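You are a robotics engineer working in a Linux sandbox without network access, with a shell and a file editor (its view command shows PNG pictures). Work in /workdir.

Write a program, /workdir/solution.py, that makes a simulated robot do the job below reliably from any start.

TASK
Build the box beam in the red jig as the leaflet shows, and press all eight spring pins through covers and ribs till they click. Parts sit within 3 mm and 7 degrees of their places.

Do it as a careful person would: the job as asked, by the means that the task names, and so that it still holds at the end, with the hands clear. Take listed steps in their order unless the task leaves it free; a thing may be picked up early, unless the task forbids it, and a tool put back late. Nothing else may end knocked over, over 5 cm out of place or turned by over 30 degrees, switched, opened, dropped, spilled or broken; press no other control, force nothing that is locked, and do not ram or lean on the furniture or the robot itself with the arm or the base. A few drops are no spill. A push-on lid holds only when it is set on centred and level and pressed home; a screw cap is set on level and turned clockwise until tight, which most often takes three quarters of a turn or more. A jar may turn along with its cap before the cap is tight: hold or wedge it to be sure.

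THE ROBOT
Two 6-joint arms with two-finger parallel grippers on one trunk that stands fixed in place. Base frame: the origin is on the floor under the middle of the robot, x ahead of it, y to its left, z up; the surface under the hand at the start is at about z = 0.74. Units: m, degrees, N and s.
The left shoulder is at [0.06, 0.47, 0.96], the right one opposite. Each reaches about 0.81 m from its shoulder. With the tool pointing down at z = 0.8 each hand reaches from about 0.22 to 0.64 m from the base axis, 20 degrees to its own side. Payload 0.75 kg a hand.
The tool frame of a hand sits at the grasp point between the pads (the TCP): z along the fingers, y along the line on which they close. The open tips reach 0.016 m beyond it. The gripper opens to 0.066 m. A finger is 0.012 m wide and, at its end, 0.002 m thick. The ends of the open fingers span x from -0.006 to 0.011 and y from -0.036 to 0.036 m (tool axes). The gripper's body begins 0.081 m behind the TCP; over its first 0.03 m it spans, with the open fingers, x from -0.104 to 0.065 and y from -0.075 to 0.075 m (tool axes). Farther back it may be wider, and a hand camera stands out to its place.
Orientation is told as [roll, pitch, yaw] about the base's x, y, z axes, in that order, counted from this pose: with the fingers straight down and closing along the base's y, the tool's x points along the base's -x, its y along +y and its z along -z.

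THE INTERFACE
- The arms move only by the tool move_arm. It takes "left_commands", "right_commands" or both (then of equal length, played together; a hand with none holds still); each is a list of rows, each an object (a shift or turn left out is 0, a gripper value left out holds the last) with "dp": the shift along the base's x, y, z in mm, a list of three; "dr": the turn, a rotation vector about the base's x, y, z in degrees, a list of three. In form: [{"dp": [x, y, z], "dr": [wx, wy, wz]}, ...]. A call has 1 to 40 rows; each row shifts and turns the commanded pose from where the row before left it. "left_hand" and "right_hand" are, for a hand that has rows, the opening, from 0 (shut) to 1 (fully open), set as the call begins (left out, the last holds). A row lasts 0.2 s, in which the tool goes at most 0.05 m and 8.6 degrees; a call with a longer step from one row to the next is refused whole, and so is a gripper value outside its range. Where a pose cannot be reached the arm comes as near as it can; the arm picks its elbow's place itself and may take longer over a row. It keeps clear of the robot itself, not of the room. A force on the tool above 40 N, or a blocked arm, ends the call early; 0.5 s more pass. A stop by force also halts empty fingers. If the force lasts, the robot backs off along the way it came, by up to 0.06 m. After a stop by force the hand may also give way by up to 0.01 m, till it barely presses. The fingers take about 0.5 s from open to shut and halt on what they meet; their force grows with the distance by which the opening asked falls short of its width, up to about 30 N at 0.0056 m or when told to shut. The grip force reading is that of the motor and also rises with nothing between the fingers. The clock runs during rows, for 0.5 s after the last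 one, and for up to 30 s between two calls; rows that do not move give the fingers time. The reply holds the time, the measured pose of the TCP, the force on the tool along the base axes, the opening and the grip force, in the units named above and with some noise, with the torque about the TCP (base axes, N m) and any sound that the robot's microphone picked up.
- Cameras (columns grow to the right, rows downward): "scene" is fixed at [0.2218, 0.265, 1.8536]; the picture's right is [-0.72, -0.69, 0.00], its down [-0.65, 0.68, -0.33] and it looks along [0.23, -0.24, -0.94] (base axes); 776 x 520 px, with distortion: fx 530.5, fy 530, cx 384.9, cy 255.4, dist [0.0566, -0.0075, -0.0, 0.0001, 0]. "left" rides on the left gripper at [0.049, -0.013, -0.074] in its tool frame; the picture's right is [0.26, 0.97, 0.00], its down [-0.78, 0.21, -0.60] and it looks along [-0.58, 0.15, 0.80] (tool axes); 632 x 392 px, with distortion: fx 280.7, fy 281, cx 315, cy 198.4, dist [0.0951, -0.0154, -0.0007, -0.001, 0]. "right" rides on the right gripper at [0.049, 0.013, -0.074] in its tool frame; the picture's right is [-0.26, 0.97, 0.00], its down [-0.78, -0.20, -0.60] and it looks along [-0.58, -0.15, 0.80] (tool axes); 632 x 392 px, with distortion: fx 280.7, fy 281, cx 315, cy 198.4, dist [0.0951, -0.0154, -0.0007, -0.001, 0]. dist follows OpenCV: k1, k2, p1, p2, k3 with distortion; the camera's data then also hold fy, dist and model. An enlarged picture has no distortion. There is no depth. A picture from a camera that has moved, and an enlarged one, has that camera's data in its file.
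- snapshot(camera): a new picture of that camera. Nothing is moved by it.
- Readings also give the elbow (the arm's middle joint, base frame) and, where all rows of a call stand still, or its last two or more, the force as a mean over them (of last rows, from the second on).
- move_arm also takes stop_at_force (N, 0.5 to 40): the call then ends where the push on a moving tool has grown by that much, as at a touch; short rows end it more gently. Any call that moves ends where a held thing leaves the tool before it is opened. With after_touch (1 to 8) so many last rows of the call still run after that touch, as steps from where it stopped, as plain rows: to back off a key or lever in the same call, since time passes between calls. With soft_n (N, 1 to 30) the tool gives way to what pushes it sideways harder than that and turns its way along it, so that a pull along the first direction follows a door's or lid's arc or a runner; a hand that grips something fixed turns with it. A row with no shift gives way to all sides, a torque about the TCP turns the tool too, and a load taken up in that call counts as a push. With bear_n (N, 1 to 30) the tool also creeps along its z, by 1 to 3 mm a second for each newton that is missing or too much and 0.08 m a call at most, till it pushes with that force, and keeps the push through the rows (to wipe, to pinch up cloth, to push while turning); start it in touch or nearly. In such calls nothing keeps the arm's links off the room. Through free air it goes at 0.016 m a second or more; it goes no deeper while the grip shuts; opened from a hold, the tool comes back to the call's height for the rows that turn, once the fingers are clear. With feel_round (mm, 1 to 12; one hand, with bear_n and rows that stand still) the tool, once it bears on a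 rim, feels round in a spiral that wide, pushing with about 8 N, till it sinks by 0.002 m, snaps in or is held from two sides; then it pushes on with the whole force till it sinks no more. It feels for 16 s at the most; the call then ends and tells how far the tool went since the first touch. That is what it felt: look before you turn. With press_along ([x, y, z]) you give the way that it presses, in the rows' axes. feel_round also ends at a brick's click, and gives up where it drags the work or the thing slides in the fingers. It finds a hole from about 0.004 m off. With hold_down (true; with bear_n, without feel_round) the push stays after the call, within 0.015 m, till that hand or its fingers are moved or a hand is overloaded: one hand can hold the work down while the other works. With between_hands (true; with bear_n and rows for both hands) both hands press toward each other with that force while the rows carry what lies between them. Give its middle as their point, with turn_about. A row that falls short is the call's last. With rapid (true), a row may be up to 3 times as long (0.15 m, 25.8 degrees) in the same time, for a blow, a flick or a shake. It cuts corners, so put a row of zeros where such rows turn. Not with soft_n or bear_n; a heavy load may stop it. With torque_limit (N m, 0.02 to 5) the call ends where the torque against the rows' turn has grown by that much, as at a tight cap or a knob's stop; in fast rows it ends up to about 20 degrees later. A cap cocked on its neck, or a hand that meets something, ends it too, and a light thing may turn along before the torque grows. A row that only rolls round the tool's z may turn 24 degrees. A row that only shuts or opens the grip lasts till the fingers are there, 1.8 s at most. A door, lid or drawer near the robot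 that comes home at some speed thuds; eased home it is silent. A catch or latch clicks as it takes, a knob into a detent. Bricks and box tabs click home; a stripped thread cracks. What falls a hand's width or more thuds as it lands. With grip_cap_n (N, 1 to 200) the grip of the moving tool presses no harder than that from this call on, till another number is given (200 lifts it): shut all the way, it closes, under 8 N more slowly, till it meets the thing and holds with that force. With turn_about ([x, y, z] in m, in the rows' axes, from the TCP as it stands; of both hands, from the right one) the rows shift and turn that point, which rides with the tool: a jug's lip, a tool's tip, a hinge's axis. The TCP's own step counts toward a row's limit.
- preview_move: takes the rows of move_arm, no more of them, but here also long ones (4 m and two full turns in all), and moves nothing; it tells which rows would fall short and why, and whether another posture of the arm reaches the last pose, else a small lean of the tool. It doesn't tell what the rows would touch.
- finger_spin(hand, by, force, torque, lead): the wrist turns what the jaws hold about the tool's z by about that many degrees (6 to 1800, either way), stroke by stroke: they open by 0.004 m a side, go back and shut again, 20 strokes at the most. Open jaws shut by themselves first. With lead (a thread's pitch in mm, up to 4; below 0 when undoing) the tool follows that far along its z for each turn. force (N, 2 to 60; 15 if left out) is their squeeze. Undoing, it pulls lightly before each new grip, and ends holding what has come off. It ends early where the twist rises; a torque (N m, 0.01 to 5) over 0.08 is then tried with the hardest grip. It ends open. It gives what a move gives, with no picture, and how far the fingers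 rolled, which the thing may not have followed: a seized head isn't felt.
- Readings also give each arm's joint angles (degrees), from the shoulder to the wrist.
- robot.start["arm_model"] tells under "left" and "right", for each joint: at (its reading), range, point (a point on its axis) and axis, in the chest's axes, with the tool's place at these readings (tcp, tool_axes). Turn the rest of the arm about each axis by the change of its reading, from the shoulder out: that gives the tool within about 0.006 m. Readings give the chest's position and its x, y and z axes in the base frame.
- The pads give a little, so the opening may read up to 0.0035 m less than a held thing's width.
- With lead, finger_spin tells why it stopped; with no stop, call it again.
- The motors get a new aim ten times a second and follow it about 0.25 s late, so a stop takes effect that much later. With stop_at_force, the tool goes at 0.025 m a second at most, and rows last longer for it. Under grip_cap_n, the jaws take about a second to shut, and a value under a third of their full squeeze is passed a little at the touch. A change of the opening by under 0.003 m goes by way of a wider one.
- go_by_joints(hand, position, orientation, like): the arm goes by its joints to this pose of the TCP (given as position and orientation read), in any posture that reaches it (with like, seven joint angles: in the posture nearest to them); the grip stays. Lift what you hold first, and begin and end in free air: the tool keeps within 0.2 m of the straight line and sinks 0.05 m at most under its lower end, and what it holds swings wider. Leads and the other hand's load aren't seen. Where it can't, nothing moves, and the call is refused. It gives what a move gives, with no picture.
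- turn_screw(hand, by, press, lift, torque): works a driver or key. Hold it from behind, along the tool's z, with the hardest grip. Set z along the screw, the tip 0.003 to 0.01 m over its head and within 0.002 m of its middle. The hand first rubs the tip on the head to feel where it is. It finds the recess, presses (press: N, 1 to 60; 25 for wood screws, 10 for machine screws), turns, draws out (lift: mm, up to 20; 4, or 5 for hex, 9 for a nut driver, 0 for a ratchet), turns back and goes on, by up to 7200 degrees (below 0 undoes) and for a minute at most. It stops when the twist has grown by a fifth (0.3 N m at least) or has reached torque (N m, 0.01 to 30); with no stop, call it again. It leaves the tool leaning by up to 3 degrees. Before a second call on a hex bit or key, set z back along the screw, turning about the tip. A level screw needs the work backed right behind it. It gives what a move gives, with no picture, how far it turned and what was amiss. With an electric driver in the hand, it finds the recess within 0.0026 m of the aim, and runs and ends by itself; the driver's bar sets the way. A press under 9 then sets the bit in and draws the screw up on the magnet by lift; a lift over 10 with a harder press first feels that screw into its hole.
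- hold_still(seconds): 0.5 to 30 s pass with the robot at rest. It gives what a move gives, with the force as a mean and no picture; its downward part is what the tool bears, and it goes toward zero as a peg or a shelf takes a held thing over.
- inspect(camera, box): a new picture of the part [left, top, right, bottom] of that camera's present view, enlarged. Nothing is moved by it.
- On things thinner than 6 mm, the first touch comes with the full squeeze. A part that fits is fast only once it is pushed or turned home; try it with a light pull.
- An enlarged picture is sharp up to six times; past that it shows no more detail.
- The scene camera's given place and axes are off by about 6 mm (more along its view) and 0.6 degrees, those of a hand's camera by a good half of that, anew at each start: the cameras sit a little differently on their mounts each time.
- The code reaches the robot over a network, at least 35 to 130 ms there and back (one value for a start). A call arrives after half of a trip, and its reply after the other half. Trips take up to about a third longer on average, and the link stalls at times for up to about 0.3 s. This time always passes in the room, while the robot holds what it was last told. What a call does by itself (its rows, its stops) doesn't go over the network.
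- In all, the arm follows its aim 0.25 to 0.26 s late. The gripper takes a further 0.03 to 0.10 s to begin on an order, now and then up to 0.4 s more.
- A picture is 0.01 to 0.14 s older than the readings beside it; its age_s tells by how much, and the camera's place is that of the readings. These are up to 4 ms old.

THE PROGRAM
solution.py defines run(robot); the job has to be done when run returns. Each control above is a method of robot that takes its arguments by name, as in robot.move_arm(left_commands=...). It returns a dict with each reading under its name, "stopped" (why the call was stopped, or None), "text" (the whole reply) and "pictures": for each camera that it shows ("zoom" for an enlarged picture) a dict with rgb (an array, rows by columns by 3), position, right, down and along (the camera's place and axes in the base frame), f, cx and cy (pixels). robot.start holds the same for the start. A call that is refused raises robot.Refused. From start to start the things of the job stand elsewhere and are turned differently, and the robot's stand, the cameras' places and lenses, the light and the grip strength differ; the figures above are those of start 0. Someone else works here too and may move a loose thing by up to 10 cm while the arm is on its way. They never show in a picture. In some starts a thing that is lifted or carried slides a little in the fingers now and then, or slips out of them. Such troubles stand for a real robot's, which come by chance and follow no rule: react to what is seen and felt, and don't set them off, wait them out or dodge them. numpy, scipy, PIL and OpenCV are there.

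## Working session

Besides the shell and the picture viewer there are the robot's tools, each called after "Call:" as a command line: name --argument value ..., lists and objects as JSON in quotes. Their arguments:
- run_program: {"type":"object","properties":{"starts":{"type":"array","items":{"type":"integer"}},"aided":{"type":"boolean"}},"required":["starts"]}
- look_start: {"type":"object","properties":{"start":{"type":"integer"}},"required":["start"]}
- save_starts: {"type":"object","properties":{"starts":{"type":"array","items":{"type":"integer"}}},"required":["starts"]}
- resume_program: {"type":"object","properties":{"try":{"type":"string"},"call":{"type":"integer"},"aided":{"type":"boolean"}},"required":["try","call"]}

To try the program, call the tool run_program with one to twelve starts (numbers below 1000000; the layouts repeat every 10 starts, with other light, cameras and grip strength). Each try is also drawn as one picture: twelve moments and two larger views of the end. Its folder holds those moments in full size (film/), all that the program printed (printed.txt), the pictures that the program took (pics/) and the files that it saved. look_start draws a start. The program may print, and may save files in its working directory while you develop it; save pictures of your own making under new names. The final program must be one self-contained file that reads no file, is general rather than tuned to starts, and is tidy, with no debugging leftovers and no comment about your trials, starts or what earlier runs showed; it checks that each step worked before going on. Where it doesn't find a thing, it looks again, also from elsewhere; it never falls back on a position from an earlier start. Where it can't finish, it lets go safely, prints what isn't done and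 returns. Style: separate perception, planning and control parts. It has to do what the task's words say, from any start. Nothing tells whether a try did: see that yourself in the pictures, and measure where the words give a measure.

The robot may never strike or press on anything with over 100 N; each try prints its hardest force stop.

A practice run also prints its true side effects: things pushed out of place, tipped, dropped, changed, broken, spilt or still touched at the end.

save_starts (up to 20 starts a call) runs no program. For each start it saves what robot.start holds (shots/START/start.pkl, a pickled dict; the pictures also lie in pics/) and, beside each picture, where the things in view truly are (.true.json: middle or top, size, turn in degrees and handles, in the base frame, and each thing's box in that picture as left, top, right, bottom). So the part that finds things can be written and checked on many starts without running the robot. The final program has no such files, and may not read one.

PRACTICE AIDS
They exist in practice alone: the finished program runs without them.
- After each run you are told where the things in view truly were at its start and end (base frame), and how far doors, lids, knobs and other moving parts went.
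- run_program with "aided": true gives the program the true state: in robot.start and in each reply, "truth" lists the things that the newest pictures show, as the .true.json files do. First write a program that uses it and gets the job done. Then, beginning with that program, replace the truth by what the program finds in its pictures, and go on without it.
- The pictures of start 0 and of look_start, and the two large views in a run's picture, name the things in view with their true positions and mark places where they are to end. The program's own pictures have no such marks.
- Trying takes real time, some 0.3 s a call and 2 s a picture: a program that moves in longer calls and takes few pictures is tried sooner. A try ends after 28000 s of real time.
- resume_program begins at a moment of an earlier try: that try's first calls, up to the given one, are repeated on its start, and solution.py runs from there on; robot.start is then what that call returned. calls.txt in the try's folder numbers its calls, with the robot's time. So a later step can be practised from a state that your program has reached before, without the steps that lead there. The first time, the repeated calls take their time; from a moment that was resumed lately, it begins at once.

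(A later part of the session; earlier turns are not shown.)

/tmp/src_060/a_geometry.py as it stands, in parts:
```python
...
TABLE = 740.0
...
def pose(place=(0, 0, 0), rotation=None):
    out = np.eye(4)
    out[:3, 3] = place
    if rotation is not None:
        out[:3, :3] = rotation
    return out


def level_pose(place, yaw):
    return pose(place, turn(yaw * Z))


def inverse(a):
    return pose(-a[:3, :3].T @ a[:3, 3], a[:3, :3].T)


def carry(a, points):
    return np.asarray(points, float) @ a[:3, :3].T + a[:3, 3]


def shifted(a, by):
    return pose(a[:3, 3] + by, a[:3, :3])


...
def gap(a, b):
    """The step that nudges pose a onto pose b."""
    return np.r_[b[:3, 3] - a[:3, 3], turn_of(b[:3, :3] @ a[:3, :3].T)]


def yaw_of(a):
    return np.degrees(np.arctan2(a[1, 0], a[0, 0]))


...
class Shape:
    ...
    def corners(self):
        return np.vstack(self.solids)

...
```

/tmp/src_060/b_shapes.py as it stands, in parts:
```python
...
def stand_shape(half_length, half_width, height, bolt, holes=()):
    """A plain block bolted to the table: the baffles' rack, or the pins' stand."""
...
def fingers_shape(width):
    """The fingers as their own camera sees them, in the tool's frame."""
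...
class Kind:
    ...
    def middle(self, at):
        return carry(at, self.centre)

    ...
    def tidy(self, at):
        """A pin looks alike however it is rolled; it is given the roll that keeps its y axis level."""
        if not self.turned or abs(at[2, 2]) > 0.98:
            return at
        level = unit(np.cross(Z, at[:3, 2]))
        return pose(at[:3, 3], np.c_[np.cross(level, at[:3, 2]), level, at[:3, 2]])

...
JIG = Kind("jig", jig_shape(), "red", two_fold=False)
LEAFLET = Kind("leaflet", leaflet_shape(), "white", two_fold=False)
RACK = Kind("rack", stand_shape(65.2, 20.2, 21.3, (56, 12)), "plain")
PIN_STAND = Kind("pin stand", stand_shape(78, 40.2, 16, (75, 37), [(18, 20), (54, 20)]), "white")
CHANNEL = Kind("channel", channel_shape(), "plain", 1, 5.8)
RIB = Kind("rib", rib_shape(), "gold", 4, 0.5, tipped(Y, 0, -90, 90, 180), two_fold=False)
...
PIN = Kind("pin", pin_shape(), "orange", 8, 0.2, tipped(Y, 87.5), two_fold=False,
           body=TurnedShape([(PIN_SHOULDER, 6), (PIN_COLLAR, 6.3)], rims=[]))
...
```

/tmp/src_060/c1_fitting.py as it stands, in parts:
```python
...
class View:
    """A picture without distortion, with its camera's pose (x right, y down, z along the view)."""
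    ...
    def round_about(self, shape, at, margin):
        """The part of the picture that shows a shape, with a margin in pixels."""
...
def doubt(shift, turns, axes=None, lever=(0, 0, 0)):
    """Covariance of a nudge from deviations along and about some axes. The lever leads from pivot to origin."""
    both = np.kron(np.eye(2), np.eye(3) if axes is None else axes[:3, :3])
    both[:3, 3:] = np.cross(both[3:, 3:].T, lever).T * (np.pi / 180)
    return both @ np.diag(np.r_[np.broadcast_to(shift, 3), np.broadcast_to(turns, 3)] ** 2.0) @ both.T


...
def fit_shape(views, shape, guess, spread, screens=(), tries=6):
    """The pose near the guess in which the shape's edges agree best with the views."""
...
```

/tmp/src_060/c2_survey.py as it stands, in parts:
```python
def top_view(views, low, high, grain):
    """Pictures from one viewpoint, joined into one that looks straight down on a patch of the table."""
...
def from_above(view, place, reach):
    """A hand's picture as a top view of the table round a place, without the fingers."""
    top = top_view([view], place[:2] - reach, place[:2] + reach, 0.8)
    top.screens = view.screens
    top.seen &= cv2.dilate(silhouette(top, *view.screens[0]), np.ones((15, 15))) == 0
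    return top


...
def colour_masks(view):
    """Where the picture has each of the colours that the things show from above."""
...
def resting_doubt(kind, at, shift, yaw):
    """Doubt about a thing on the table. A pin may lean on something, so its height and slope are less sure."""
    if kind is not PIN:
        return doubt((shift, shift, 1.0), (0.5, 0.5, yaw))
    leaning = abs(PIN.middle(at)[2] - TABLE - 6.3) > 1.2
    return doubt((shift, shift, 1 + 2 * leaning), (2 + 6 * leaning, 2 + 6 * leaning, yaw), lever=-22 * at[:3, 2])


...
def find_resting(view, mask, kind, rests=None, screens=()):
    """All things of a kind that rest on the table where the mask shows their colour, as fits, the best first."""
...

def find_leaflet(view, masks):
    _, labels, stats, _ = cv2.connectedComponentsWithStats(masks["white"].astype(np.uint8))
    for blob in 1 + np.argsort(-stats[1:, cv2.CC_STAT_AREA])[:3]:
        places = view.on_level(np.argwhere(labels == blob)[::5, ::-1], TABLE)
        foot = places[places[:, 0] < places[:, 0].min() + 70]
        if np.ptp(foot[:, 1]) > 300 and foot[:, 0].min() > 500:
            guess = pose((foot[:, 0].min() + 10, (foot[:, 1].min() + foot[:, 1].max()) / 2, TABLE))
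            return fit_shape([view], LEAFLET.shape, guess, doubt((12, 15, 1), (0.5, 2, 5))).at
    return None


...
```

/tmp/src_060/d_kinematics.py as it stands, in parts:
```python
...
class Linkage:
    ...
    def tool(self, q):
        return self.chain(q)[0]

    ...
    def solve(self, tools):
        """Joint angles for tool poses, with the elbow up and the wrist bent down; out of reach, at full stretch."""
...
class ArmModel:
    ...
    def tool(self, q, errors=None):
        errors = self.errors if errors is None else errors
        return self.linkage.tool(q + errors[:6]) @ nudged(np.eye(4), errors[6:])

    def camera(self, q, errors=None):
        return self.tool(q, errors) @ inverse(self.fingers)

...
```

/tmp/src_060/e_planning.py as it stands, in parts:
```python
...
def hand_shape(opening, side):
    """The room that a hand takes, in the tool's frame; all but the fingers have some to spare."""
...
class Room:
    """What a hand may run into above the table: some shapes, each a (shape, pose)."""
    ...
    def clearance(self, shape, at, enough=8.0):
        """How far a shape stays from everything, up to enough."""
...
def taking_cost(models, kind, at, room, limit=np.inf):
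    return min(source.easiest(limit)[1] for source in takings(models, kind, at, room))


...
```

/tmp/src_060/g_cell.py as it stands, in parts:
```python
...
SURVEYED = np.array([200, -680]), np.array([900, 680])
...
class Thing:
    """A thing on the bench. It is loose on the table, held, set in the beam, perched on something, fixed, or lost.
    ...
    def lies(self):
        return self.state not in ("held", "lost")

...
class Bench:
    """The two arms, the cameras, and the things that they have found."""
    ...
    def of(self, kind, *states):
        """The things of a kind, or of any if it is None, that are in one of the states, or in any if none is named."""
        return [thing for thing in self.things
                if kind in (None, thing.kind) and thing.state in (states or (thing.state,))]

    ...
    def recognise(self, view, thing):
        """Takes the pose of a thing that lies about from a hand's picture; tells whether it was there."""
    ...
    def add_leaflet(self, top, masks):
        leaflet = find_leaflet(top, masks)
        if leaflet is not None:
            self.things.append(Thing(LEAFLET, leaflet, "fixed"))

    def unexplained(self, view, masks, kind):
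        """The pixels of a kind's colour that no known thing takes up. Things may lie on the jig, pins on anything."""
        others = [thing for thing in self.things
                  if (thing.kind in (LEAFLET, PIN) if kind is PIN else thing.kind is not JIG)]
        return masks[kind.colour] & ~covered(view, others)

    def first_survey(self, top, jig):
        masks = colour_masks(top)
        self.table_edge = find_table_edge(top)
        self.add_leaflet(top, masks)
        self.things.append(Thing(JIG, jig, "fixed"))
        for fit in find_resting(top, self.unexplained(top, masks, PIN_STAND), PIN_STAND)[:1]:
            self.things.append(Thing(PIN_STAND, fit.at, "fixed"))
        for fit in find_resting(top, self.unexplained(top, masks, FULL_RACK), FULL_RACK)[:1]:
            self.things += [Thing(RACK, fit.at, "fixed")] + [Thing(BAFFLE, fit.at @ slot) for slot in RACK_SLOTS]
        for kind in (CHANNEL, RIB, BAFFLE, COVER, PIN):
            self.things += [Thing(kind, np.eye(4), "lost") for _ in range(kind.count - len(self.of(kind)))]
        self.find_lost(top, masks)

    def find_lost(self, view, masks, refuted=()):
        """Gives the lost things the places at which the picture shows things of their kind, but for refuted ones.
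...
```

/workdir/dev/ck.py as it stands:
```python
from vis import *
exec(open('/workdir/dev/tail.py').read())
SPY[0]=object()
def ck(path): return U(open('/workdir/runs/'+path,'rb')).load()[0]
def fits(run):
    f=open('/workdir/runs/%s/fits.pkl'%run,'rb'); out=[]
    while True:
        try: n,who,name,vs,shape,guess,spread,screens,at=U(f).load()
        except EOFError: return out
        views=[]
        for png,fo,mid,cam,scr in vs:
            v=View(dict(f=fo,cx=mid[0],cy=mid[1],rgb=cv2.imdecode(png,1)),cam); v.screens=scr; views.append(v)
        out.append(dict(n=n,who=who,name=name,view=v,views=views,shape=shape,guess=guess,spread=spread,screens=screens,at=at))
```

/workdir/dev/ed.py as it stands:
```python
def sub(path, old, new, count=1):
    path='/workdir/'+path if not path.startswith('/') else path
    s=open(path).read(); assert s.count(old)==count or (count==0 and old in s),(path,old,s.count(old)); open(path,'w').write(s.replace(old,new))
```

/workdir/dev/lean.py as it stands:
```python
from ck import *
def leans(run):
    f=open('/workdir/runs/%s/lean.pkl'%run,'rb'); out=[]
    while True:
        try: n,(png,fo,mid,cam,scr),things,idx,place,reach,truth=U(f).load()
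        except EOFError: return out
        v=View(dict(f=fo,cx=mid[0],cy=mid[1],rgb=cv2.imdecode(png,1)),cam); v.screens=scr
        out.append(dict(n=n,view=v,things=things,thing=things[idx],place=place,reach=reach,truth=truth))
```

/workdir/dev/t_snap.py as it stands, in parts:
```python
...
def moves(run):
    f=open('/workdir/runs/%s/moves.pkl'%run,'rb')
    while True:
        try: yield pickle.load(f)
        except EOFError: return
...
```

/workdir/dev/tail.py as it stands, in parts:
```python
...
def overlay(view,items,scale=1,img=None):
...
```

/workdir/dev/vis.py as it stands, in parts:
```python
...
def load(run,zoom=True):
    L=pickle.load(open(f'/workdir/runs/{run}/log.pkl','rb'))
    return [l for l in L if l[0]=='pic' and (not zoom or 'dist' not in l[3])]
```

```bash
cd /workdir/dev; cat > c172b.py <<'E'
from lean import *
import json,copy
job=ck('058_start162/ck_738.pkl')
b=job.bench
pin=[t for t in b.of(PIN) if t.state!='set'][0]
stand=b.of(PIN_STAND)[0]; S0=stand.at.copy()
def view(n,width):
    f=glob.glob(f'/workdir/runs/060_start172/pics/{n}_*.json')[0]; d=json.load(open(f))
    d['rgb']=cv2.imread(f[:-4]+'png')[:,:,::-1].copy(); v=View(d)
    m=b.arms[1].model
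    v.screens=[(fingers_shape(width),v.camera@m.told_fingers)]
    return v
ims=[]
for n,w in ((892,66),(925,66),(927,40),(964,40),(974,66),(984,66)):
    v=view(n,w)
    best=max((fit_shape([v],PIN_STAND.shape,shifted(S0,np.array(d)),doubt(8,2.5),tries=8) for d in [(0,0,0),(8,0,0),(-8,0,0),(0,8,0),(0,-8,0),(0,-14,0)]),key=lambda f:f.merit)
    T=S0@inverse(best.at); v.camera=T@v.camera; v.screens=[(s,T@a) for s,a in v.screens]
    print(n,'stand %.2f'%best.support,f1(gap(S0,best.at)))
    pin.state='lost'; pin.sighted=False; stand.at=S0
    top=from_above(v,np.array([579,-400,770.]),200)
    b.find_lost(top,colour_masks(top))
    print('  find_lost',pin.state,PIN.middle(pin.at).round(1),pin.at[:3,2].round(2))
    ims.append(overlay(v,[(PIN_STAND.shape,S0),(PIN.shape,pin.at)],1))
    if pin.state!='lost':
        room=b.room(pin); print('  clear %.1f take %.1f'%(room.clearance(PIN.shape,pin.at,10),taking_cost(job.models,PIN,pin.at,room)))
    good=PIN.tidy(level_pose((580,-400,TABLE),60)@PIN.rests[0])
    if good[0,2]<0: good=PIN.tidy(level_pose((580,-400,TABLE),240)@PIN.rests[0])
    pin.at,pin.state=good,'loose'
    r=b.recognise(v,stand); print('  stand again',r,f1(gap(S0,stand.at)))
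    r=b.recognise(v,pin); print('  pin',r,PIN.middle(pin.at).round(1),pin.at[:3,2].round(2))
cv2.imwrite('/tmp/o.png',np.vstack([np.hstack(ims[i:i+2]) for i in (0,2,4)]))
E
timeout 280 python3 -u c172b.py
```

```text
892 stand 0.73 [-6.1 -4.8 -3.6 2.7 0.2 -0.6]
  find_lost loose [ 581.2 -397.3  746.5] [0.5  0.87 0.05]
  clear -0.4 take 1.5
  stand again True [-0.6 0.0 1.2 0.0 0.0 -0.0]
  pin True [ 581.2 -397.3  746.4] [0.51 0.86 0.04]
925 stand 0.68 [2.4 -6.2 2.1 2.4 1.6 -1.7]
  find_lost lost [ 581.2 -397.3  746.4] [0.51 0.86 0.04]
  stand again True [0.2 -1.2 0.9 -0.1 -0.0 -0.0]
  pin True [ 583.9 -398.9  746.5] [0.47 0.88 0.05]
927 stand 0.64 [-3.2 -10.5 -0.1 1.5 2.6 -1.3]
  find_lost loose [ 585.7 -396.3  746.5] [0.46 0.89 0.05]
  clear 2.9 take 1.5
  stand again True [0.3 -0.1 0.3 -0.1 -0.1 -0.1]
  pin True [ 582.1 -397.5  746.3] [0.49 0.87 0.04]
964 stand 0.63 [-2.2 -10.9 0.9 0.9 1.0 -1.6]
  find_lost loose [ 585.2 -396.4  746.5] [0.46 0.89 0.05]
  clear 2.5 take 1.5
  stand again True [0.1 -0.0 0.2 0.0 -0.0 0.0]
  pin True [ 581.7 -397.6  746.3] [0.48 0.88 0.04]
974 stand 0.74 [-7.0 -8.4 0.7 1.6 0.8 -1.6]
  find_lost loose [ 581.7 -397.   746.4] [0.49 0.87 0.05]
  clear -0.1 take 1.5
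  stand again True [0.1 -0.1 0.6 0.1 0.0 -0.1]
  pin True [ 581.3 -397.7  746.4] [0.5  0.86 0.04]
984 stand 0.74 [-6.9 -8.5 0.7 1.7 0.6 -1.6]
  find_lost loose [ 581.4 -397.5  746.4] [0.49 0.87 0.05]
  clear -0.1 take 1.5
  stand again True [0.1 -0.0 0.6 0.2 0.0 -0.1]
  pin True [ 581.3 -397.7  746.4] [0.5  0.86 0.04]
```

View /tmp/o.png

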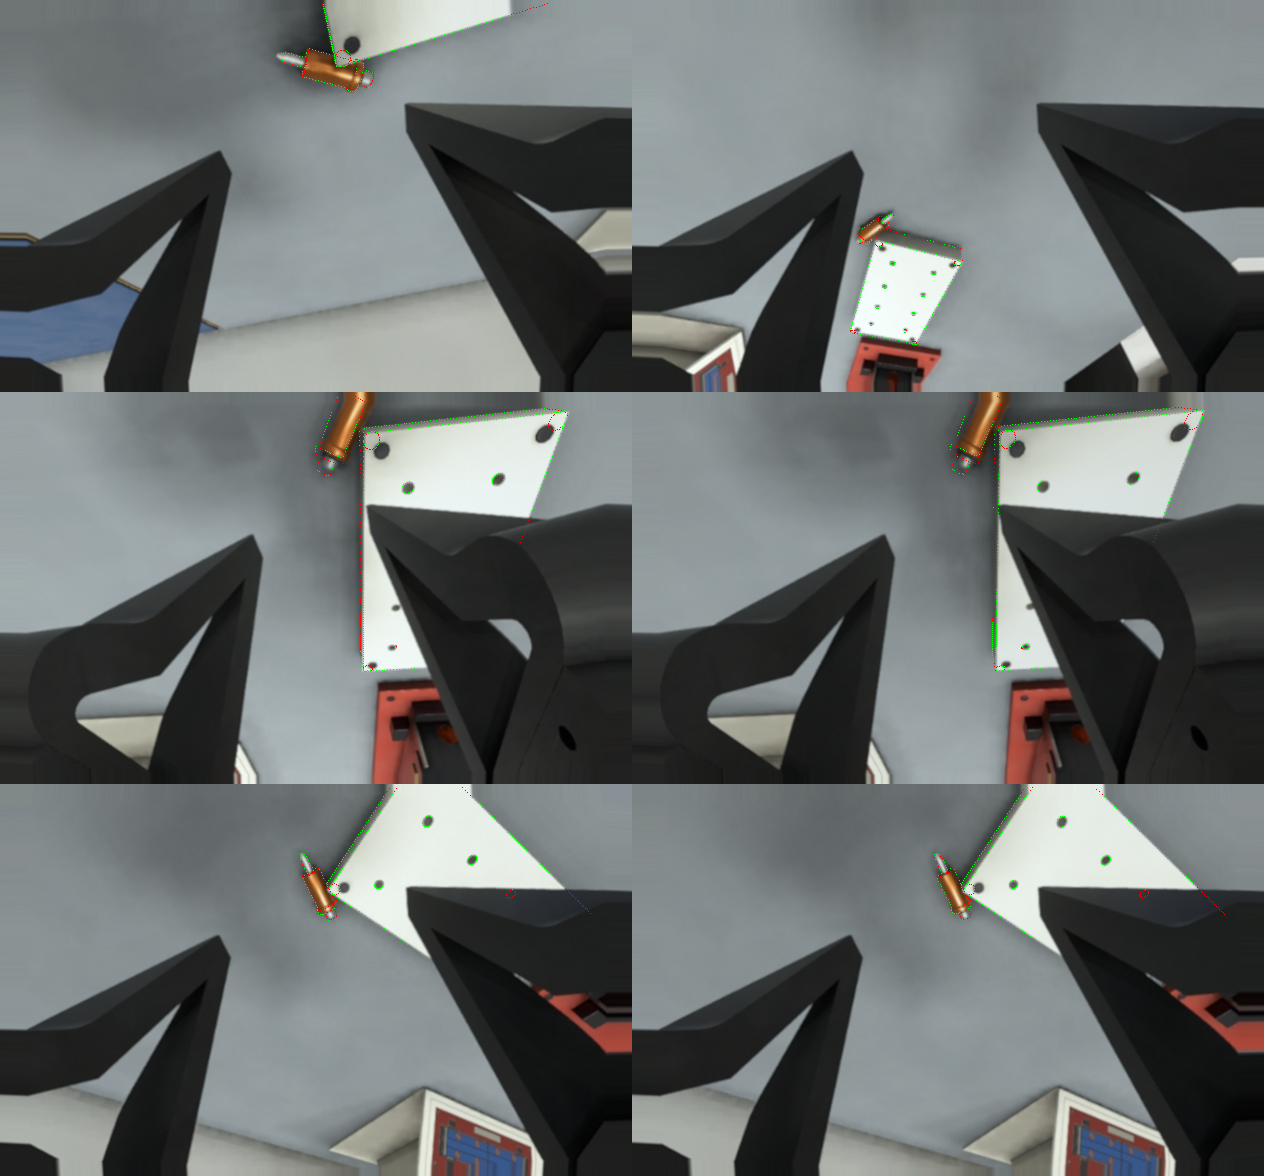

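```bash
cd /workdir/dev; cat > c172c.py <<'E'
exec(open('c172b.py').read().split('ims=[]')[0])
def zoom(n):
    f=glob.glob(f'/workdir/runs/060_start172/pics/{n:03d}_zoom.json')[0]; d=json.load(open(f))
    d['rgb']=cv2.imread(f[:-4]+'png')[:,:,::-1].copy(); return View(d)
ns=sorted(int(os.path.basename(f)[:3]) for f in glob.glob('/workdir/runs/060_start172/pics/*zoom.json'))
first=[n for n in ns if n<20]; print(first, ns[-40:])
views=[zoom(n) for n in first]; top=top_view(views,*SURVEYED,0.8); masks=colour_masks(top)
jig=find_resting(top,masks['red'],JIG)[0].at
seen=fit_shape([top],JIG.shape,jig,doubt((8,8,12),(0.1,0.1,1))).at
cam=shifted(views[0].camera,(TABLE-seen[2,3])*Z); cam=b.of(JIG)[0].at@inverse(level_pose((*seen[:2,3],TABLE),yaw_of(seen)))@cam
for v in views: v.camera=cam
top=top_view(views,*SURVEYED,0.8); b2=copy.copy(b); b2.things=[]; b2.first_survey(top,b.of(JIG)[0].at)
for t in b2.things: print(t.kind.name,t.state,t.kind.middle(t.at).round(),round(yaw_of(t.at),1))
ims=[]
for n,w in ((869,66),(872,40),(874,40)):
    v=view(n,w)
    best=max((fit_shape([v],PIN_STAND.shape,shifted(S0,np.array(d)),doubt(8,2.5),tries=8) for d in [(0,0,0),(8,0,0),(-8,0,0),(0,8,0),(0,-8,0),(0,-14,0)]),key=lambda f:f.merit)
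    T=S0@inverse(best.at); v.camera=T@v.camera; v.screens=[(s,T@a) for s,a in v.screens]
    print(n,'stand %.2f'%best.support,f1(gap(S0,best.at)))
    for d in [(0,0,0),(4,0,0),(-4,0,0),(0,6,0),(0,-6,0)]:
        stand.at=shifted(S0,np.array(d)); r=b.recognise(v,stand); print('  stand again',d,r,f1(gap(S0,stand.at)))
    ims.append(overlay(v,[(PIN_STAND.shape,stand.at)],1))
cv2.imwrite('/tmp/o.png',np.vstack([np.hstack(ims[:2]),np.hstack([ims[2],cv2.resize(overlay(top,[(t.kind.shape,t.at) for t in b2.things if t.lies()])[1050:1442,200:832],(632,392))])]))
E
timeout 280 python3 -u c172c.py
```

```text
[8, 9, 10, 11, 12, 13] [887, 888, 889, 890, 895, 896, 897, 898, 899, 900, 905, 906, 907, 908, 909, 910, 930, 931, 932, 933, 934, 935, 941, 942, 943, 944, 945, 946, 967, 968, 969, 970, 971, 972, 977, 978, 979, 980, 981, 982]
leaflet fixed [804.  36. 872.] 0.5
jig fixed [505. -34. 751.] 90.3
pin stand fixed [ 539. -342.  748.] 90.7
rack fixed [541. 253. 751.] 90.4
baffle loose [542. 213. 780.] 90.4
baffle loose [541. 253. 780.] 90.4
baffle loose [541. 293. 779.] 90.4
channel loose [358.  64. 764.] 88.5
rib loose [347. 360. 759.] 73.8
rib loose [404. 295. 759.] 154.2
rib loose [277. 251. 759.] -37.1
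rib loose [268.  71. 759.] -167.5
cover loose [ 333. -398.  748.] 42.0
cover loose [ 446. -356.  748.] 84.1
pin loose [ 298. -135.  746.] -46.1
pin loose [ 695. -272.  745.] 111.3
pin loose [605. -70. 746.] 111.2
pin loose [ 354. -240.  746.] 96.1
pin loose [ 522. -505.  746.] 39.5
pin loose [ 390. -142.  747.] 178.4
pin loose [ 584. -223.  746.] 160.2
pin loose [ 593. -363.  746.] 87.9
869 stand 0.79 [-8.0 -4.3 3.1 0.1 0.3 -1.2]
  stand again (0, 0, 0) True [-0.0 0.1 0.5 0.1 0.1 0.0]
  stand again (4, 0, 0) True [-0.0 0.1 0.5 0.1 0.1 0.0]
  stand again (-4, 0, 0) True [-0.0 0.1 0.5 0.1 0.1 0.0]
  stand again (0, 6, 0) True [-0.0 0.1 0.5 0.1 0.1 0.0]
  stand again (0, -6, 0) True [-0.0 0.0 0.4 0.1 0.1 0.0]
872 stand 0.66 [-5.2 -9.1 -3.8 3.8 7.1 -1.7]
  stand again (0, 0, 0) True [0.0 -0.1 0.3 0.1 -0.0 0.0]
  stand again (4, 0, 0) True [0.1 -0.2 0.3 0.1 -0.0 0.0]
  stand again (-4, 0, 0) True [0.0 -0.1 0.3 0.1 0.0 0.0]
  stand again (0, 6, 0) True [0.0 0.0 0.2 0.1 0.0 -0.0]
  stand again (0, -6, 0) True [0.1 -0.4 0.4 0.1 -0.0 0.0]
874 stand 0.62 [-4.2 -10.3 -2.4 2.4 4.0 -1.6]
  stand again (0, 0, 0) True [0.2 -0.2 0.4 0.0 0.2 0.1]
  stand again (4, 0, 0) True [0.2 -0.2 0.5 0.0 0.1 0.1]
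  stand again (-4, 0, 0) True [0.1 -0.2 0.4 0.1 0.2 0.1]
  stand again (0, 6, 0) True [0.1 -0.1 0.4 0.1 0.2 0.1]
  stand again (0, -6, 0) True [0.2 -0.3 0.5 0.0 0.1 0.1]
```

View /tmp/o.png

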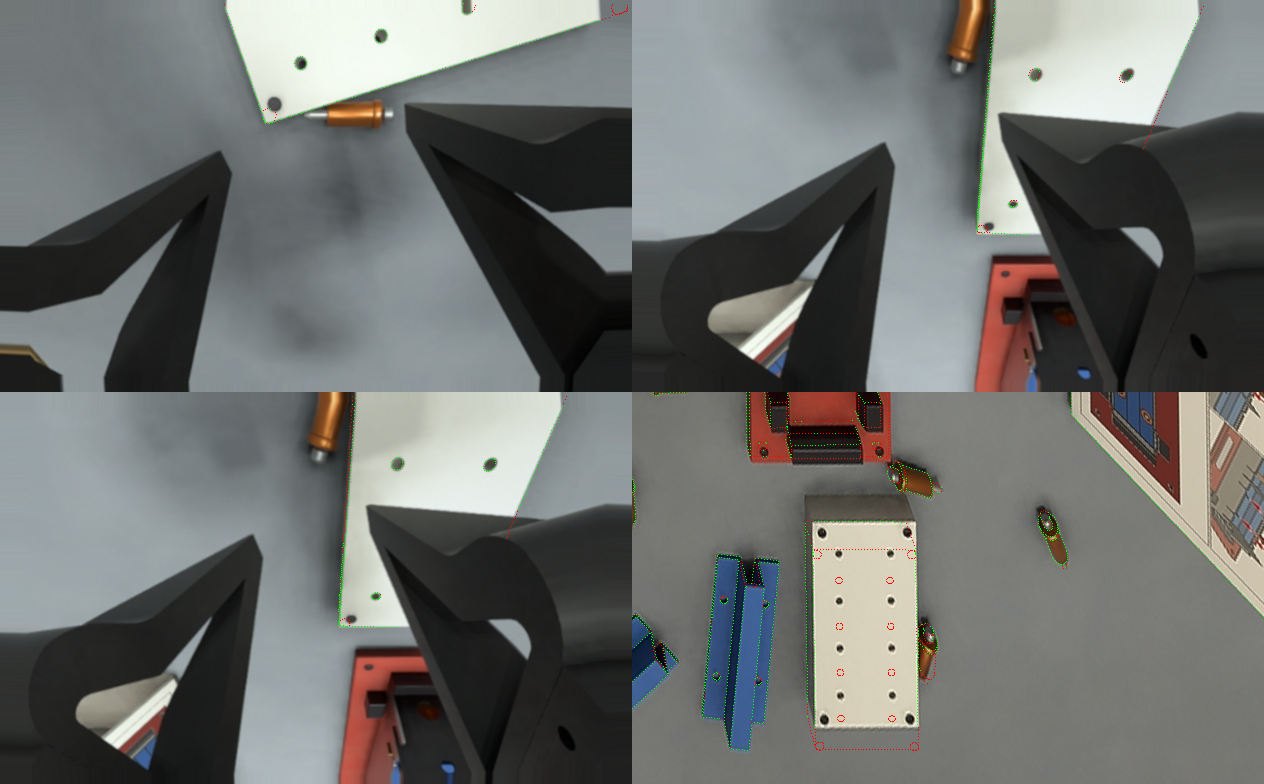

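```bash
cd /workdir/dev; cat > fixedchk.py <<'E'
from lean import *
import re
rows=[]
for d in sorted(glob.glob('/workdir/runs/05[5-9]_start*')):
    cks=sorted(glob.glob(d+'/ck_*.pkl'),key=lambda p:int(re.findall(r'ck_(\d+)',p)[0]))
    if not cks: continue
    try: job=ck(cks[0].split('runs/')[1])
    except Exception as e: print(d,e); continue
    b=job.bench; J=b.of(JIG)[0].at
    s=int(d.split('start')[1])
    rel=lambda k:('%s %4.0f %4.0f %5.1f'%(k.name[:4],*(b.of(k)[0].at[:2,3]-J[:2,3]),(yaw_of(b.of(k)[0].at)-yaw_of(J)+45)%90-45) if b.of(k) else k.name+' NONE')
    rows.append((s%10,s,'  '.join(rel(k) for k in (PIN_STAND,RACK,LEAFLET))+'  edge %.0f'%b.table_edge))
for r in sorted(rows): print(*r)
E
timeout 280 python3 -u fixedchk.py
```

```text
0 120 pin    32 -281   0.2  rack   37  282   0.4  leaf  189   28  -2.2  edge 287
0 130 pin    30 -280  -0.2  rack   39  280  -0.1  leaf  188   28  -2.5  edge 290
0 140 pin    30 -279   0.0  rack   40  280  -0.0  leaf  189   28  -2.4  edge 290
0 150 pin    31 -280   0.1  rack   39  281   0.2  leaf  188   29  -2.2  edge 290
0 160 pin    30 -279  -0.1  rack   40  280   0.1  leaf  189   28  -2.4  edge 290
0 600 pin    30 -279   0.0  rack   39  280   0.1  leaf  188   29  -2.4  edge 290
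0 610 pin    30 -279  -0.0  rack   40  280  -0.1  leaf  188   27  -2.3  edge 290
0 620 pin    30 -281  -0.3  rack   40  280  -0.1  leaf  189   29  -2.4  edge 288
0 630 pin    30 -280   0.1  rack   39  280   0.2  leaf  189   28  -2.2  edge 290
0 640 pin    30 -280   0.0  rack   39  280  -0.0  leaf  189   27  -2.3  edge 289
1 121 pin    30 -281   0.0  rack   39  279  -0.1  leaf  190   -3   1.8  edge 238
1 131 pin    31 -280  -0.1  rack   39  280  -0.0  leaf  190   -9   1.6  edge 239
1 141 pin    32 -281   0.2  rack   38  282   0.3  leaf  191   -8   1.8  edge 238
1 151 pin    29 -279  -0.0  rack   41  279  -0.0  leaf  189   -9   1.7  edge 240
1 161 pin    30 -280  -0.0  rack   39  279   0.1  leaf  189   -8   1.7  edge 240
2 122 pin    31 -279   0.2  rack   39  281   0.2  leaf  201   76  -0.1  edge 235
2 132 pin    32 -280   0.1  rack   38  281   0.2  leaf  201   77  -0.0  edge 234
2 142 pin    30 -279  -0.0  rack   39  280  -0.0  leaf  201   76  -0.3  edge 236
2 152 pin    32 -280  -0.1  rack   38  280   0.1  leaf  201   76  -0.1  edge 235
2 162 pin    31 -280  -0.1  rack   38  280   0.0  leaf  202   76  -0.2  edge 236
3 123 pin    32 -280   0.1  rack   38  280   0.2  leaf  192  -53  -3.9  edge 236
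3 133 pin    31 -279   0.0  rack   39  280   0.1  leaf  190  -53  -4.0  edge 237
3 143 pin    31 -279  -0.0  rack   39  280  -0.0  leaf  191  -53  -4.1  edge 238
3 153 pin    32 -280   0.1  rack   38  281   0.2  leaf  191  -53  -3.9  edge 235
3 163 pin    34 -281   0.2  rack   36  282   0.4  leaf  192  -53  -3.9  edge 234
4 124 pin    28 -281   0.2  rack   41  280   0.2  leaf  169   -9   1.7  edge 241
4 134 pin    28 -280   0.1  rack   42  279   0.1  leaf  169   -9   1.9  edge 242
4 144 pin    27 -281   0.0  rack   42  280   0.1  leaf  169  -10   1.7  edge 241
4 154 pin    27 -281   0.1  rack   42  280   0.3  leaf  169   -9   1.9  edge 241
4 164 pin    27 -280   0.1  rack   42  279   0.2  leaf  169  -10   1.8  edge 241
5 125 pin    28 -280  -0.1  rack   42  280   0.1  leaf  219  -15   0.1  edge 242
5 135 pin    28 -280   0.0  rack   42  279   0.1  leaf  219  -15   0.3  edge 240
5 145 pin    27 -279  -0.3  rack   42  279  -0.3  leaf  217  -17   0.2  edge 241
5 155 pin    28 -279   0.0  rack   42  280   0.0  leaf  218  -15   0.2  edge 242
5 165 pin    25 -279  -0.1  rack   44  281   0.1  leaf  219  -15   0.0  edge 240
5 175 pin    26 -280  -0.1  rack   43  279  -0.1  leaf  218  -17   0.1  edge 241
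5 605 pin    27 -280  -0.0  rack   42  279   0.0  leaf  218  -15   0.2  edge 242
5 615 pin    29 -280   0.0  rack   41  279   0.0  leaf  217  -15   0.3  edge 241
5 625 pin    28 -280   0.0  rack   42  279  -0.0  leaf  217  -15   0.2  edge 240
6 126 pin    27 -280  -0.2  rack   43  279  -0.2  leaf  124 -106   3.9  edge 280
6 136 pin    26 -280  -0.3  rack   43  280  -0.2  leaf  124 -105   3.8  edge 280
6 146 pin    27 -280  -0.1  rack   43  279   0.1  leaf  124 -105   4.1  edge 281
6 156 pin    29 -281   0.0  rack   40  280   0.0  leaf  124 -106   4.1  edge 281
6 606 pin    28 -280   0.1  rack   42  279   0.1  leaf  124 -105   4.2  edge 282
7 127 pin    31 -279  -0.1  rack   39  280  -0.1  leaf  190  109  -4.3  edge 291
7 137 pin    32 -280   0.1  rack   37  281   0.2  leaf  189  111  -4.0  edge 289
7 147 pin    32 -280   0.0  rack   38  280   0.1  leaf  190  111  -4.3  edge 290
7 157 pin    31 -279   0.1  rack   39  281   0.1  leaf  191  110  -4.4  edge 290
8 128 pin    29 -280  -0.1  rack   41  280   0.1  leaf  201   17   4.7  edge 286
8 138 pin    29 -281  -0.3  rack   41  280  -0.1  leaf  199   17   4.8  edge 286
8 148 pin    30 -279   0.0  rack   40  280  -0.0  leaf  199   16   4.9  edge 287
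8 158 pin    29 -280  -0.1  rack   41  279  -0.1  leaf  199   16   4.5  edge 287
8 168 pin    31 -280  -0.0  rack   38  280   0.0  leaf  199   17   4.9  edge 286
8 608 pin    31 -280   0.0  rack   39  280   0.1  leaf  199   17   5.0  edge 286
8 618 pin    28 -281  -0.2  rack   41  281  -0.3  leaf  200   18   4.8  edge 285
9 129 pin    28 -280   0.2  rack   41  278   0.0  leaf  206  -29   2.8  edge 285
9 139 pin    28 -280  -0.1  rack   42  280   0.1  leaf  207  -31   2.6  edge 284
9 149 pin    27 -280  -0.0  rack   42  279  -0.0  leaf  206  -30   2.7  edge 284
9 159 pin    27 -280  -0.0  rack   43  279   0.1  leaf  206  -30   2.7  edge 284
9 609 pin    26 -281  -0.1  rack   43  280  -0.1  leaf  205  -30   2.6  edge 283
```

```bash
cd /workdir/dev; cat > bolt.py <<'E'
exec(open('c172b.py').read().split('ims=[]')[0])
vs=[]
for n,w in ((869,66),(892,66),(927,40),(974,66)):
    v=view(n,w)
    best=max((fit_shape([v],PIN_STAND.shape,shifted(S0,np.array(d)),doubt(8,2.5),tries=8) for d in [(0,0,0),(-8,0,0),(0,-8,0)]),key=lambda f:f.merit)
    vs.append((v,best.at))
for bolt in [(75,37),(72,34),(71,33),(70,32),(71,32),(70,33)]:
    sh=stand_shape(78,40.2,16,bolt,[(18,20),(54,20)])
    print(bolt,[round(fit_shape([v],sh,at,doubt(1,0.5)).support,3) for v,at in vs])
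E
timeout 200 python3 -u bolt.py; cd ..; for r in 057_start146 058_start156 056_start136; do grep -n -A12 'PICK rib \[7[01]' runs/$r/printed.txt | cut -c1-150 | grep -v 'SURVEY\|resting'| head -14; done; grep -n -A12 'def leaflet_shape' src/b_shapes.py
```

```text
(75, 37) [np.float64(0.783), np.float64(0.692), np.float64(0.628), np.float64(0.738)]
(72, 34) [np.float64(0.78), np.float64(0.654), np.float64(0.627), np.float64(0.736)]
(71, 33) [np.float64(0.828), np.float64(0.74), np.float64(0.675), np.float64(0.761)]
(70, 32) [np.float64(0.797), np.float64(0.697), np.float64(0.631), np.float64(0.74)]
(71, 32) [np.float64(0.811), np.float64(0.681), np.float64(0.638), np.float64(0.746)]
(70, 33) [np.float64(0.804), np.float64(0.761), np.float64(0.651), np.float64(0.754)]
162:PICK rib [712. 333. 759.] by left t32L o38 w18 sk[0 0] cost 3.2 final True
167-   [204] glide [-1.0 2.2 -2.5 0.3 0.2 0.4]
168-   [205] step h4 [-1.1 0.2 3.1] rot 0.6
169-   [206] step h0 [0.5 -0.5 0.1] rot 0.6
170-   [207] grip 0 -> 16.9 force 23.9
171-   [208] glide [0.4 0.9 -1.6 0.1 0.4 0.3]
172-   [209] hold #0 0.58/0.54 0.58/0.55 d [0.3 0.3 0.1 0.3 0.1 -0.3]
173-BUILD IN rib [-95.   0.   2.] by left t32L bend 23
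174-   [212] hold #0 0.53/0.50 0.53/0.50 d [-0.1 0.1 -0.0 0.2 0.0 -0.0]
146:PICK rib [710. 335. 759.] by left t32L o38 w18 sk[0 0] cost 0.6 final False
151-   [183] glide [-0.8 -0.1 0.2 -0.1 -0.1 -0.1]
152-   [184] step h4 [-1.7 2.0 1.6] rot 0.6
153-   [185] step h0 [1.3 1.4 0.4] rot 0.3
154-   [186] grip 0 -> 16.9 force 33.2
155-   [187] glide [0.2 -0.9 -2.3 0.2 0.4 0.1]
156-   [188] hold #0 0.59/0.56 0.60/0.57 d [0.5 0.2 -0.2 0.2 0.0 0.1]
157-SET DOWN [349.  44. 740.] t32L
158-   [191] hold #0 0.61/0.58 0.61/0.59 d [-0.1 0.1 -0.1 0.1 0.2 0.1]
154:PICK rib [714. 334. 759.] by left t37L o38 w18 sk[0 0] cost 3.3 final True
159-   [189] glide [-1.7 1.2 -3.0 0.3 0.5 0.2]
160-   [190] step h4 [1.3 0.2 4.6] rot 0.6
161-   [191] step h0 [2.0 -0.3 0.7] rot 0.2
162-   [192] grip 0 -> 16.7 force 33.1
163-   [193] glide [0.9 0.1 0.9 -0.3 -0.1 0.2]
164-   [194] hold #0 0.59/0.44 0.59/0.44 d [0.9 0.3 0.2 0.2 0.2 -0.4]
165-BUILD IN rib [-95.   0.   2.] by left t37L bend 27
166-   [197] hold #0 0.52/0.38 0.52/0.37 0.52/0.37 d [0.3 0.2 -0.1 0.3 0.0 0.1]
120:def leaflet_shape():
121-    """The leaflet's stand, from the middle of its lower edge; it leans back along x."""
122-    shape = Shape()
123-    shape.line([(152, -211, 264), (0, -211, 0), (0, 211, 0), (152, 211, 264)])
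124-    shape.solid([(0, 0), (152, 264), (190, 0)], 1, -211, 211)
125-    return shape
126-
127-
128-class Kind:
129-    """A sort of thing. Its rests are the ways it can lie on the table, its twins the turns that leave it alike.
130-
131-    Its body is the part of it that has its colour. Its clarity is the least share of its edges that a picture shows.
132-    """
```

```bash
cd /workdir/dev; cat > c176.py <<'E'
from lean import *
import re
d='057_start146'
cks=sorted(int(re.findall(r'ck_(\d+)',p)[0]) for p in glob.glob('/workdir/runs/%s/ck_*.pkl'%d))
job=ck('%s/ck_%d.pkl'%(d,max(c for c in cks if c<204))); b=job.bench; arm=b.arms[0]
leaf=b.of(LEAFLET)[0]; print(carry(leaf.at,LEAFLET.shape.corners()).round())
rib=max(b.of(RIB),key=lambda t:t.at[0,3])
f=open('/workdir/runs/%s/moves.pkl'%d,'rb'); ms=[]
while True:
    try: ms.append(pickle.load(f))
    except EOFError: break
grasp=[m for m in ms if m['n']==207][0]; in_hand=inverse(arm.model.tool(grasp['q']))@rib.at
R=Room([(LEAFLET.shape,leaf.at)])
for m in ms:
    if m['n'] in (210,211):
        print(m['n'],m['who'],len(m['commands']))
        for i,c in enumerate(m['commands']):
            t=arm.model.tool(arm.linkage.solve(c)); print(i+1,RIB.middle(t@in_hand).round(),'leaflet %.0f %.0f'%(R.clearance(RIB.shape,t@in_hand,99),R.clearance(hand_shape(20,'left'),t,99)))
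E
timeout 200 python3 -u c176.py
```

```text
[[ 688. -207.  739.]
 [ 845. -197. 1001.]
 [ 878. -195.  736.]
 [ 663.  215.  740.]
 [ 819.  224. 1001.]
 [ 852.  226.  736.]]
211 sweep 53
1 [722. 331. 829.] leaflet 90 52
2 [722. 331. 838.] leaflet 90 56
3 [721. 331. 855.] leaflet 90 63
4 [720. 331. 878.] leaflet 90 73
5 [720. 331. 889.] leaflet 90 76
6 [719. 331. 895.] leaflet 90 80
7 [718. 331. 895.] leaflet 90 80
8 [715. 332. 894.] leaflet 91 81
9 [710. 333. 894.] leaflet 93 83
10 [704. 334. 894.] leaflet 94 85
11 [696. 336. 893.] leaflet 96 89
12 [688. 338. 892.] leaflet 99 92
13 [680. 339. 891.] leaflet 99 95
14 [672. 341. 890.] leaflet 99 98
15 [666. 342. 890.] leaflet 99 99
16 [662. 343. 889.] leaflet 99 99
17 [661. 343. 889.] leaflet 99 99
18 [659. 343. 887.] leaflet 99 99
19 [658. 344. 874.] leaflet 99 92
20 [657. 343. 867.] leaflet 99 85
21 [655. 334. 867.] leaflet 96 87
22 [651. 319. 866.] leaflet 83 87
23 [644. 299. 865.] leaflet 64 74
24 [635. 273. 864.] leaflet 47 73
25 [625. 248. 863.] leaflet 52 77
26 [614. 224. 863.] leaflet 56 83
27 [602. 200. 863.] leaflet 64 91
28 [589. 177. 862.] leaflet 70 99
29 [576. 155. 862.] leaflet 79 99
30 [561. 133. 863.] leaflet 87 99
31 [546. 112. 863.] leaflet 99 99
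32 [530.  92. 864.] leaflet 99 99
33 [516.  75. 865.] leaflet 99 99
34 [506.  64. 866.] leaflet 99 99
35 [500.  57. 866.] leaflet 99 99
36 [498.  55. 866.] leaflet 99 99
37 [495.  52. 867.] leaflet 99 99
38 [497.  52. 866.] leaflet 99 99
39 [500.  49. 867.] leaflet 99 99
40 [505.  45. 867.] leaflet 99 99
41 [510.  40. 868.] leaflet 99 99
42 [515.  35. 868.] leaflet 99 99
43 [520.  30. 869.] leaflet 99 99
44 [525.  25. 869.] leaflet 99 99
45 [529.  21. 869.] leaflet 99 99
46 [533.  18. 869.] leaflet 99 99
47 [536.  15. 869.] leaflet 99 99
48 [538.  13. 868.] leaflet 99 99
49 [539.  13. 868.] leaflet 99 99
50 [539.  12. 868.] leaflet 99 99
51 [540.  12. 865.] leaflet 99 99
52 [540.  12. 859.] leaflet 99 99
53 [540.  12. 859.] leaflet 99 99
```

```bash
cd /workdir; python3 - <<'E'
import sys; sys.path.insert(0,'dev')
from ed import sub
sub('src/b_shapes.py','16, (75, 37), [','16, (71, 33), [')
sub('src/c2_survey.py','''def find_leaflet(view, masks):''','''def refit_block(view, kind, at):
    """A block's shaded sides lack the colour of its top, so its fit is also begun from places round about."""
    part = view.round_about(kind.shape, at, 60)
    guesses = [at @ pose((x, y, 0)) for x in (0, -12, 12, -24, 24) for y in (0, -12, 12)]
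    fits = [fit_shape([part], kind.shape, guess, resting_doubt(kind, guess, 4, 3), tries=3) for guess in guesses]
    return max(fits, key=lambda fit: fit.merit).at


def find_leaflet(view, masks):''')
sub('src/g_cell.py','Thing(PIN_STAND, fit.at, "fixed")','Thing(PIN_STAND, refit_block(top, PIN_STAND, fit.at), "fixed")')
E
cd dev; cat > standchk.py <<'E'
from lean import *
import json,copy
for d in sys.argv[1:]:
    def zoom(f):
        p=json.load(open(f)); p['rgb']=cv2.imread(f[:-4]+'png')[:,:,::-1].copy(); return View(p)
    views=[zoom(f) for f in sorted(glob.glob(f'/workdir/runs/{d}/pics/0[01]*_zoom.json'))]
    top=top_view(views,*SURVEYED,0.8); masks=colour_masks(top)
    jig=find_resting(top,masks['red'],JIG)[0].at
    seen=fit_shape([top],JIG.shape,jig,doubt((8,8,12),(0.1,0.1,1))).at
    cam=shifted(views[0].camera,(TABLE-seen[2,3])*Z)
    for v in views: v.camera=cam
    J=level_pose((*seen[:2,3],TABLE),yaw_of(seen))
    top=top_view(views,*SURVEYED,0.8); masks=colour_masks(top)
    b=Bench.__new__(Bench); b.things=[]; b.add_leaflet(top,masks)
    old=find_resting(top,b.unexplained(top,masks,PIN_STAND),PIN_STAND)[0]
    t0=time.time(); new=refit_block(top,PIN_STAND,old.at)
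    s=lambda at:f1((at-J)[:3,3])+' %.1f'%((yaw_of(at)-yaw_of(J)+45)%90-45)
    print(d,'old',s(old.at),'%.2f'%old.support,'new',s(new),'%.1fs'%(time.time()-t0),flush=True)
E
cd ../runs; A=$(ls -d 060_* 058_* | tr '\n' ' '); B=$(ls -d 057_* 056_* | tr '\n' ' '); cd ../dev; (timeout 250 python3 -u standchk.py $A > /tmp/sa.txt 2>&1 &  timeout 250 python3 -u standchk.py $B > /tmp/sb.txt 2>&1; wait); cat /tmp/sa.txt /tmp/sb.txt
```

```text
058_start156 old [29.5 -281.3 0.6] -0.0 0.84 new [29.2 -281.1 1.2] -0.1 1.3s
058_start157 old [29.5 -279.6 0.3] 0.1 0.86 new [29.7 -279.9 -0.0] 0.1 1.3s
058_start158 old [28.2 -279.8 -0.2] -0.1 0.87 new [28.6 -280.2 -1.0] -0.2 1.1s
058_start159 old [28.1 -279.8 -0.4] -0.0 0.87 new [27.9 -279.7 -0.1] 0.0 1.3s
058_start160 old [32.4 -278.6 -0.3] -0.1 0.83 new [32.6 -278.8 -0.9] -0.0 1.1s
058_start161 old [29.9 -279.6 0.3] -0.0 0.84 new [29.8 -279.6 0.5] -0.0 1.0s
058_start162 old [32.5 -279.6 0.2] -0.1 0.88 new [32.5 -279.6 0.3] -0.1 1.2s
058_start163 old [30.1 -281.9 0.8] 0.2 0.87 new [29.9 -281.6 1.7] 0.2 1.2s
058_start164 old [30.8 -279.8 0.1] 0.0 0.87 new [30.6 -279.7 0.5] 0.0 1.3s
058_start165 old [26.5 -279.3 -0.5] -0.1 0.84 new [26.7 -279.3 -0.7] -0.0 1.4s
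058_start168 old [31.6 -279.8 -0.2] -0.0 0.88 new [31.7 -280.0 -0.7] -0.1 1.2s
058_start175 old [27.1 -279.7 -0.4] -0.1 0.88 new [27.3 -280.0 -0.9] -0.1 1.3s
060_start166 old [30.9 -279.9 0.2] -0.0 0.88 new [30.9 -280.0 0.2] -0.1 1.3s
060_start167 old [25.6 -279.7 -0.5] 0.1 0.87 new [25.8 -279.9 -1.4] 0.1 1.4s
060_start169 old [32.5 -279.6 0.1] 0.2 0.88 new [32.2 -279.7 0.7] 0.1 1.2s
060_start170 old [36.1 -281.6 -0.9] -0.1 0.85 new [35.3 -280.2 0.3] -0.1 2.0s
060_start171 old [28.5 -279.9 -0.1] -0.0 0.88 new [28.6 -280.1 -0.4] -0.1 1.4s
060_start172 old [31.6 -307.5 0.1] 0.5 0.44 new [30.8 -285.8 1.7] 0.1 1.4s
060_start173 old [34.2 -280.3 0.3] 0.0 0.80 new [34.0 -280.1 0.8] -0.0 1.3s
060_start174 old [29.9 -279.5 -0.3] 0.0 0.89 new [29.7 -279.4 0.0] 0.1 1.0s
060_start176 old [24.8 -278.0 -1.2] -0.2 0.83 new [25.3 -278.6 -2.7] -0.1 1.3s
060_start177 old [28.5 -278.4 -0.7] -0.1 0.89 new [28.9 -279.1 -1.9] -0.1 1.3s
060_start178 old [32.7 -279.7 0.3] 0.2 0.88 new [32.3 -279.4 1.0] 0.2 1.5s
060_start185 old [28.5 -279.8 -0.2] 0.0 0.86 new [28.5 -279.8 -0.3] 0.0 1.4s
056_start131 old [33.2 -279.5 0.3] -0.1 0.85 new [33.4 -279.8 -0.1] -0.1 1.2s
056_start132 old [29.7 -280.5 0.5] 0.1 0.86 new [29.5 -280.3 1.1] 0.1 1.3s
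056_start133 old [31.3 -279.1 0.1] 0.0 0.86 new [31.4 -279.2 0.1] 0.1 1.2s
056_start134 old [31.4 -279.6 -0.1] 0.1 0.88 new [31.5 -279.7 -0.2] 0.1 1.1s
056_start135 old [31.4 -279.8 0.3] 0.0 0.86 new [31.5 -279.8 0.3] -0.0 1.1s
056_start136 old [31.8 -279.7 -0.2] -0.3 0.84 new [32.2 -279.9 -0.9] -0.4 1.3s
056_start138 old [27.3 -281.1 0.6] -0.3 0.87 new [27.3 -281.1 0.9] -0.3 1.2s
056_start139 old [27.2 -280.5 0.5] -0.1 0.83 new [27.0 -280.3 1.1] -0.1 1.2s
056_start140 old [28.1 -279.4 -0.2] 0.0 0.82 new [28.4 -279.8 -1.1] -0.0 1.4s
056_start141 old [29.0 -281.2 0.7] 0.2 0.86 new [28.9 -281.0 1.2] 0.1 1.2s
056_start142 old [29.2 -278.8 -0.7] -0.0 0.88 new [29.6 -279.1 -1.8] 0.0 1.3s
056_start144 old [30.3 -280.4 0.4] 0.0 0.86 new [30.3 -280.2 0.8] 0.0 1.4s
057_start143 old [31.2 -279.0 -0.3] -0.0 0.85 new [31.4 -279.2 -1.0] 0.0 1.2s
057_start145 old [33.7 -278.5 -0.2] -0.3 0.84 new [33.9 -278.9 -0.9] -0.3 1.3s
057_start146 old [29.8 -279.8 0.1] -0.1 0.79 new [30.0 -280.0 -0.2] -0.1 1.5s
057_start147 old [30.9 -279.6 -0.4] 0.0 0.88 new [30.7 -279.5 -0.0] 0.0 1.3s
057_start148 old [27.5 -279.5 -0.4] 0.0 0.87 new [27.7 -279.8 -1.3] 0.0 1.3s
057_start149 old [30.3 -279.6 -0.0] 0.0 0.84 new [30.3 -279.8 -0.4] -0.0 1.2s
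057_start150 old [30.3 -279.7 0.1] 0.1 0.87 new [30.2 -279.6 0.3] 0.1 1.2s
057_start151 old [28.7 -279.1 -0.7] -0.0 0.87 new [29.0 -279.6 -2.0] -0.0 1.4s
057_start152 old [28.9 -280.7 0.3] -0.1 0.87 new [28.5 -280.4 1.0] -0.1 1.3s
057_start153 old [27.6 -280.3 0.1] 0.1 0.89 new [27.3 -279.9 0.7] 0.1 1.4s
057_start154 old [30.5 -280.2 0.4] 0.2 0.86 new [30.2 -280.0 1.1] 0.1 1.4s
057_start155 old [29.1 -279.0 -0.9] 0.1 0.86 new [29.3 -279.3 -2.0] 0.1 0.6s
```

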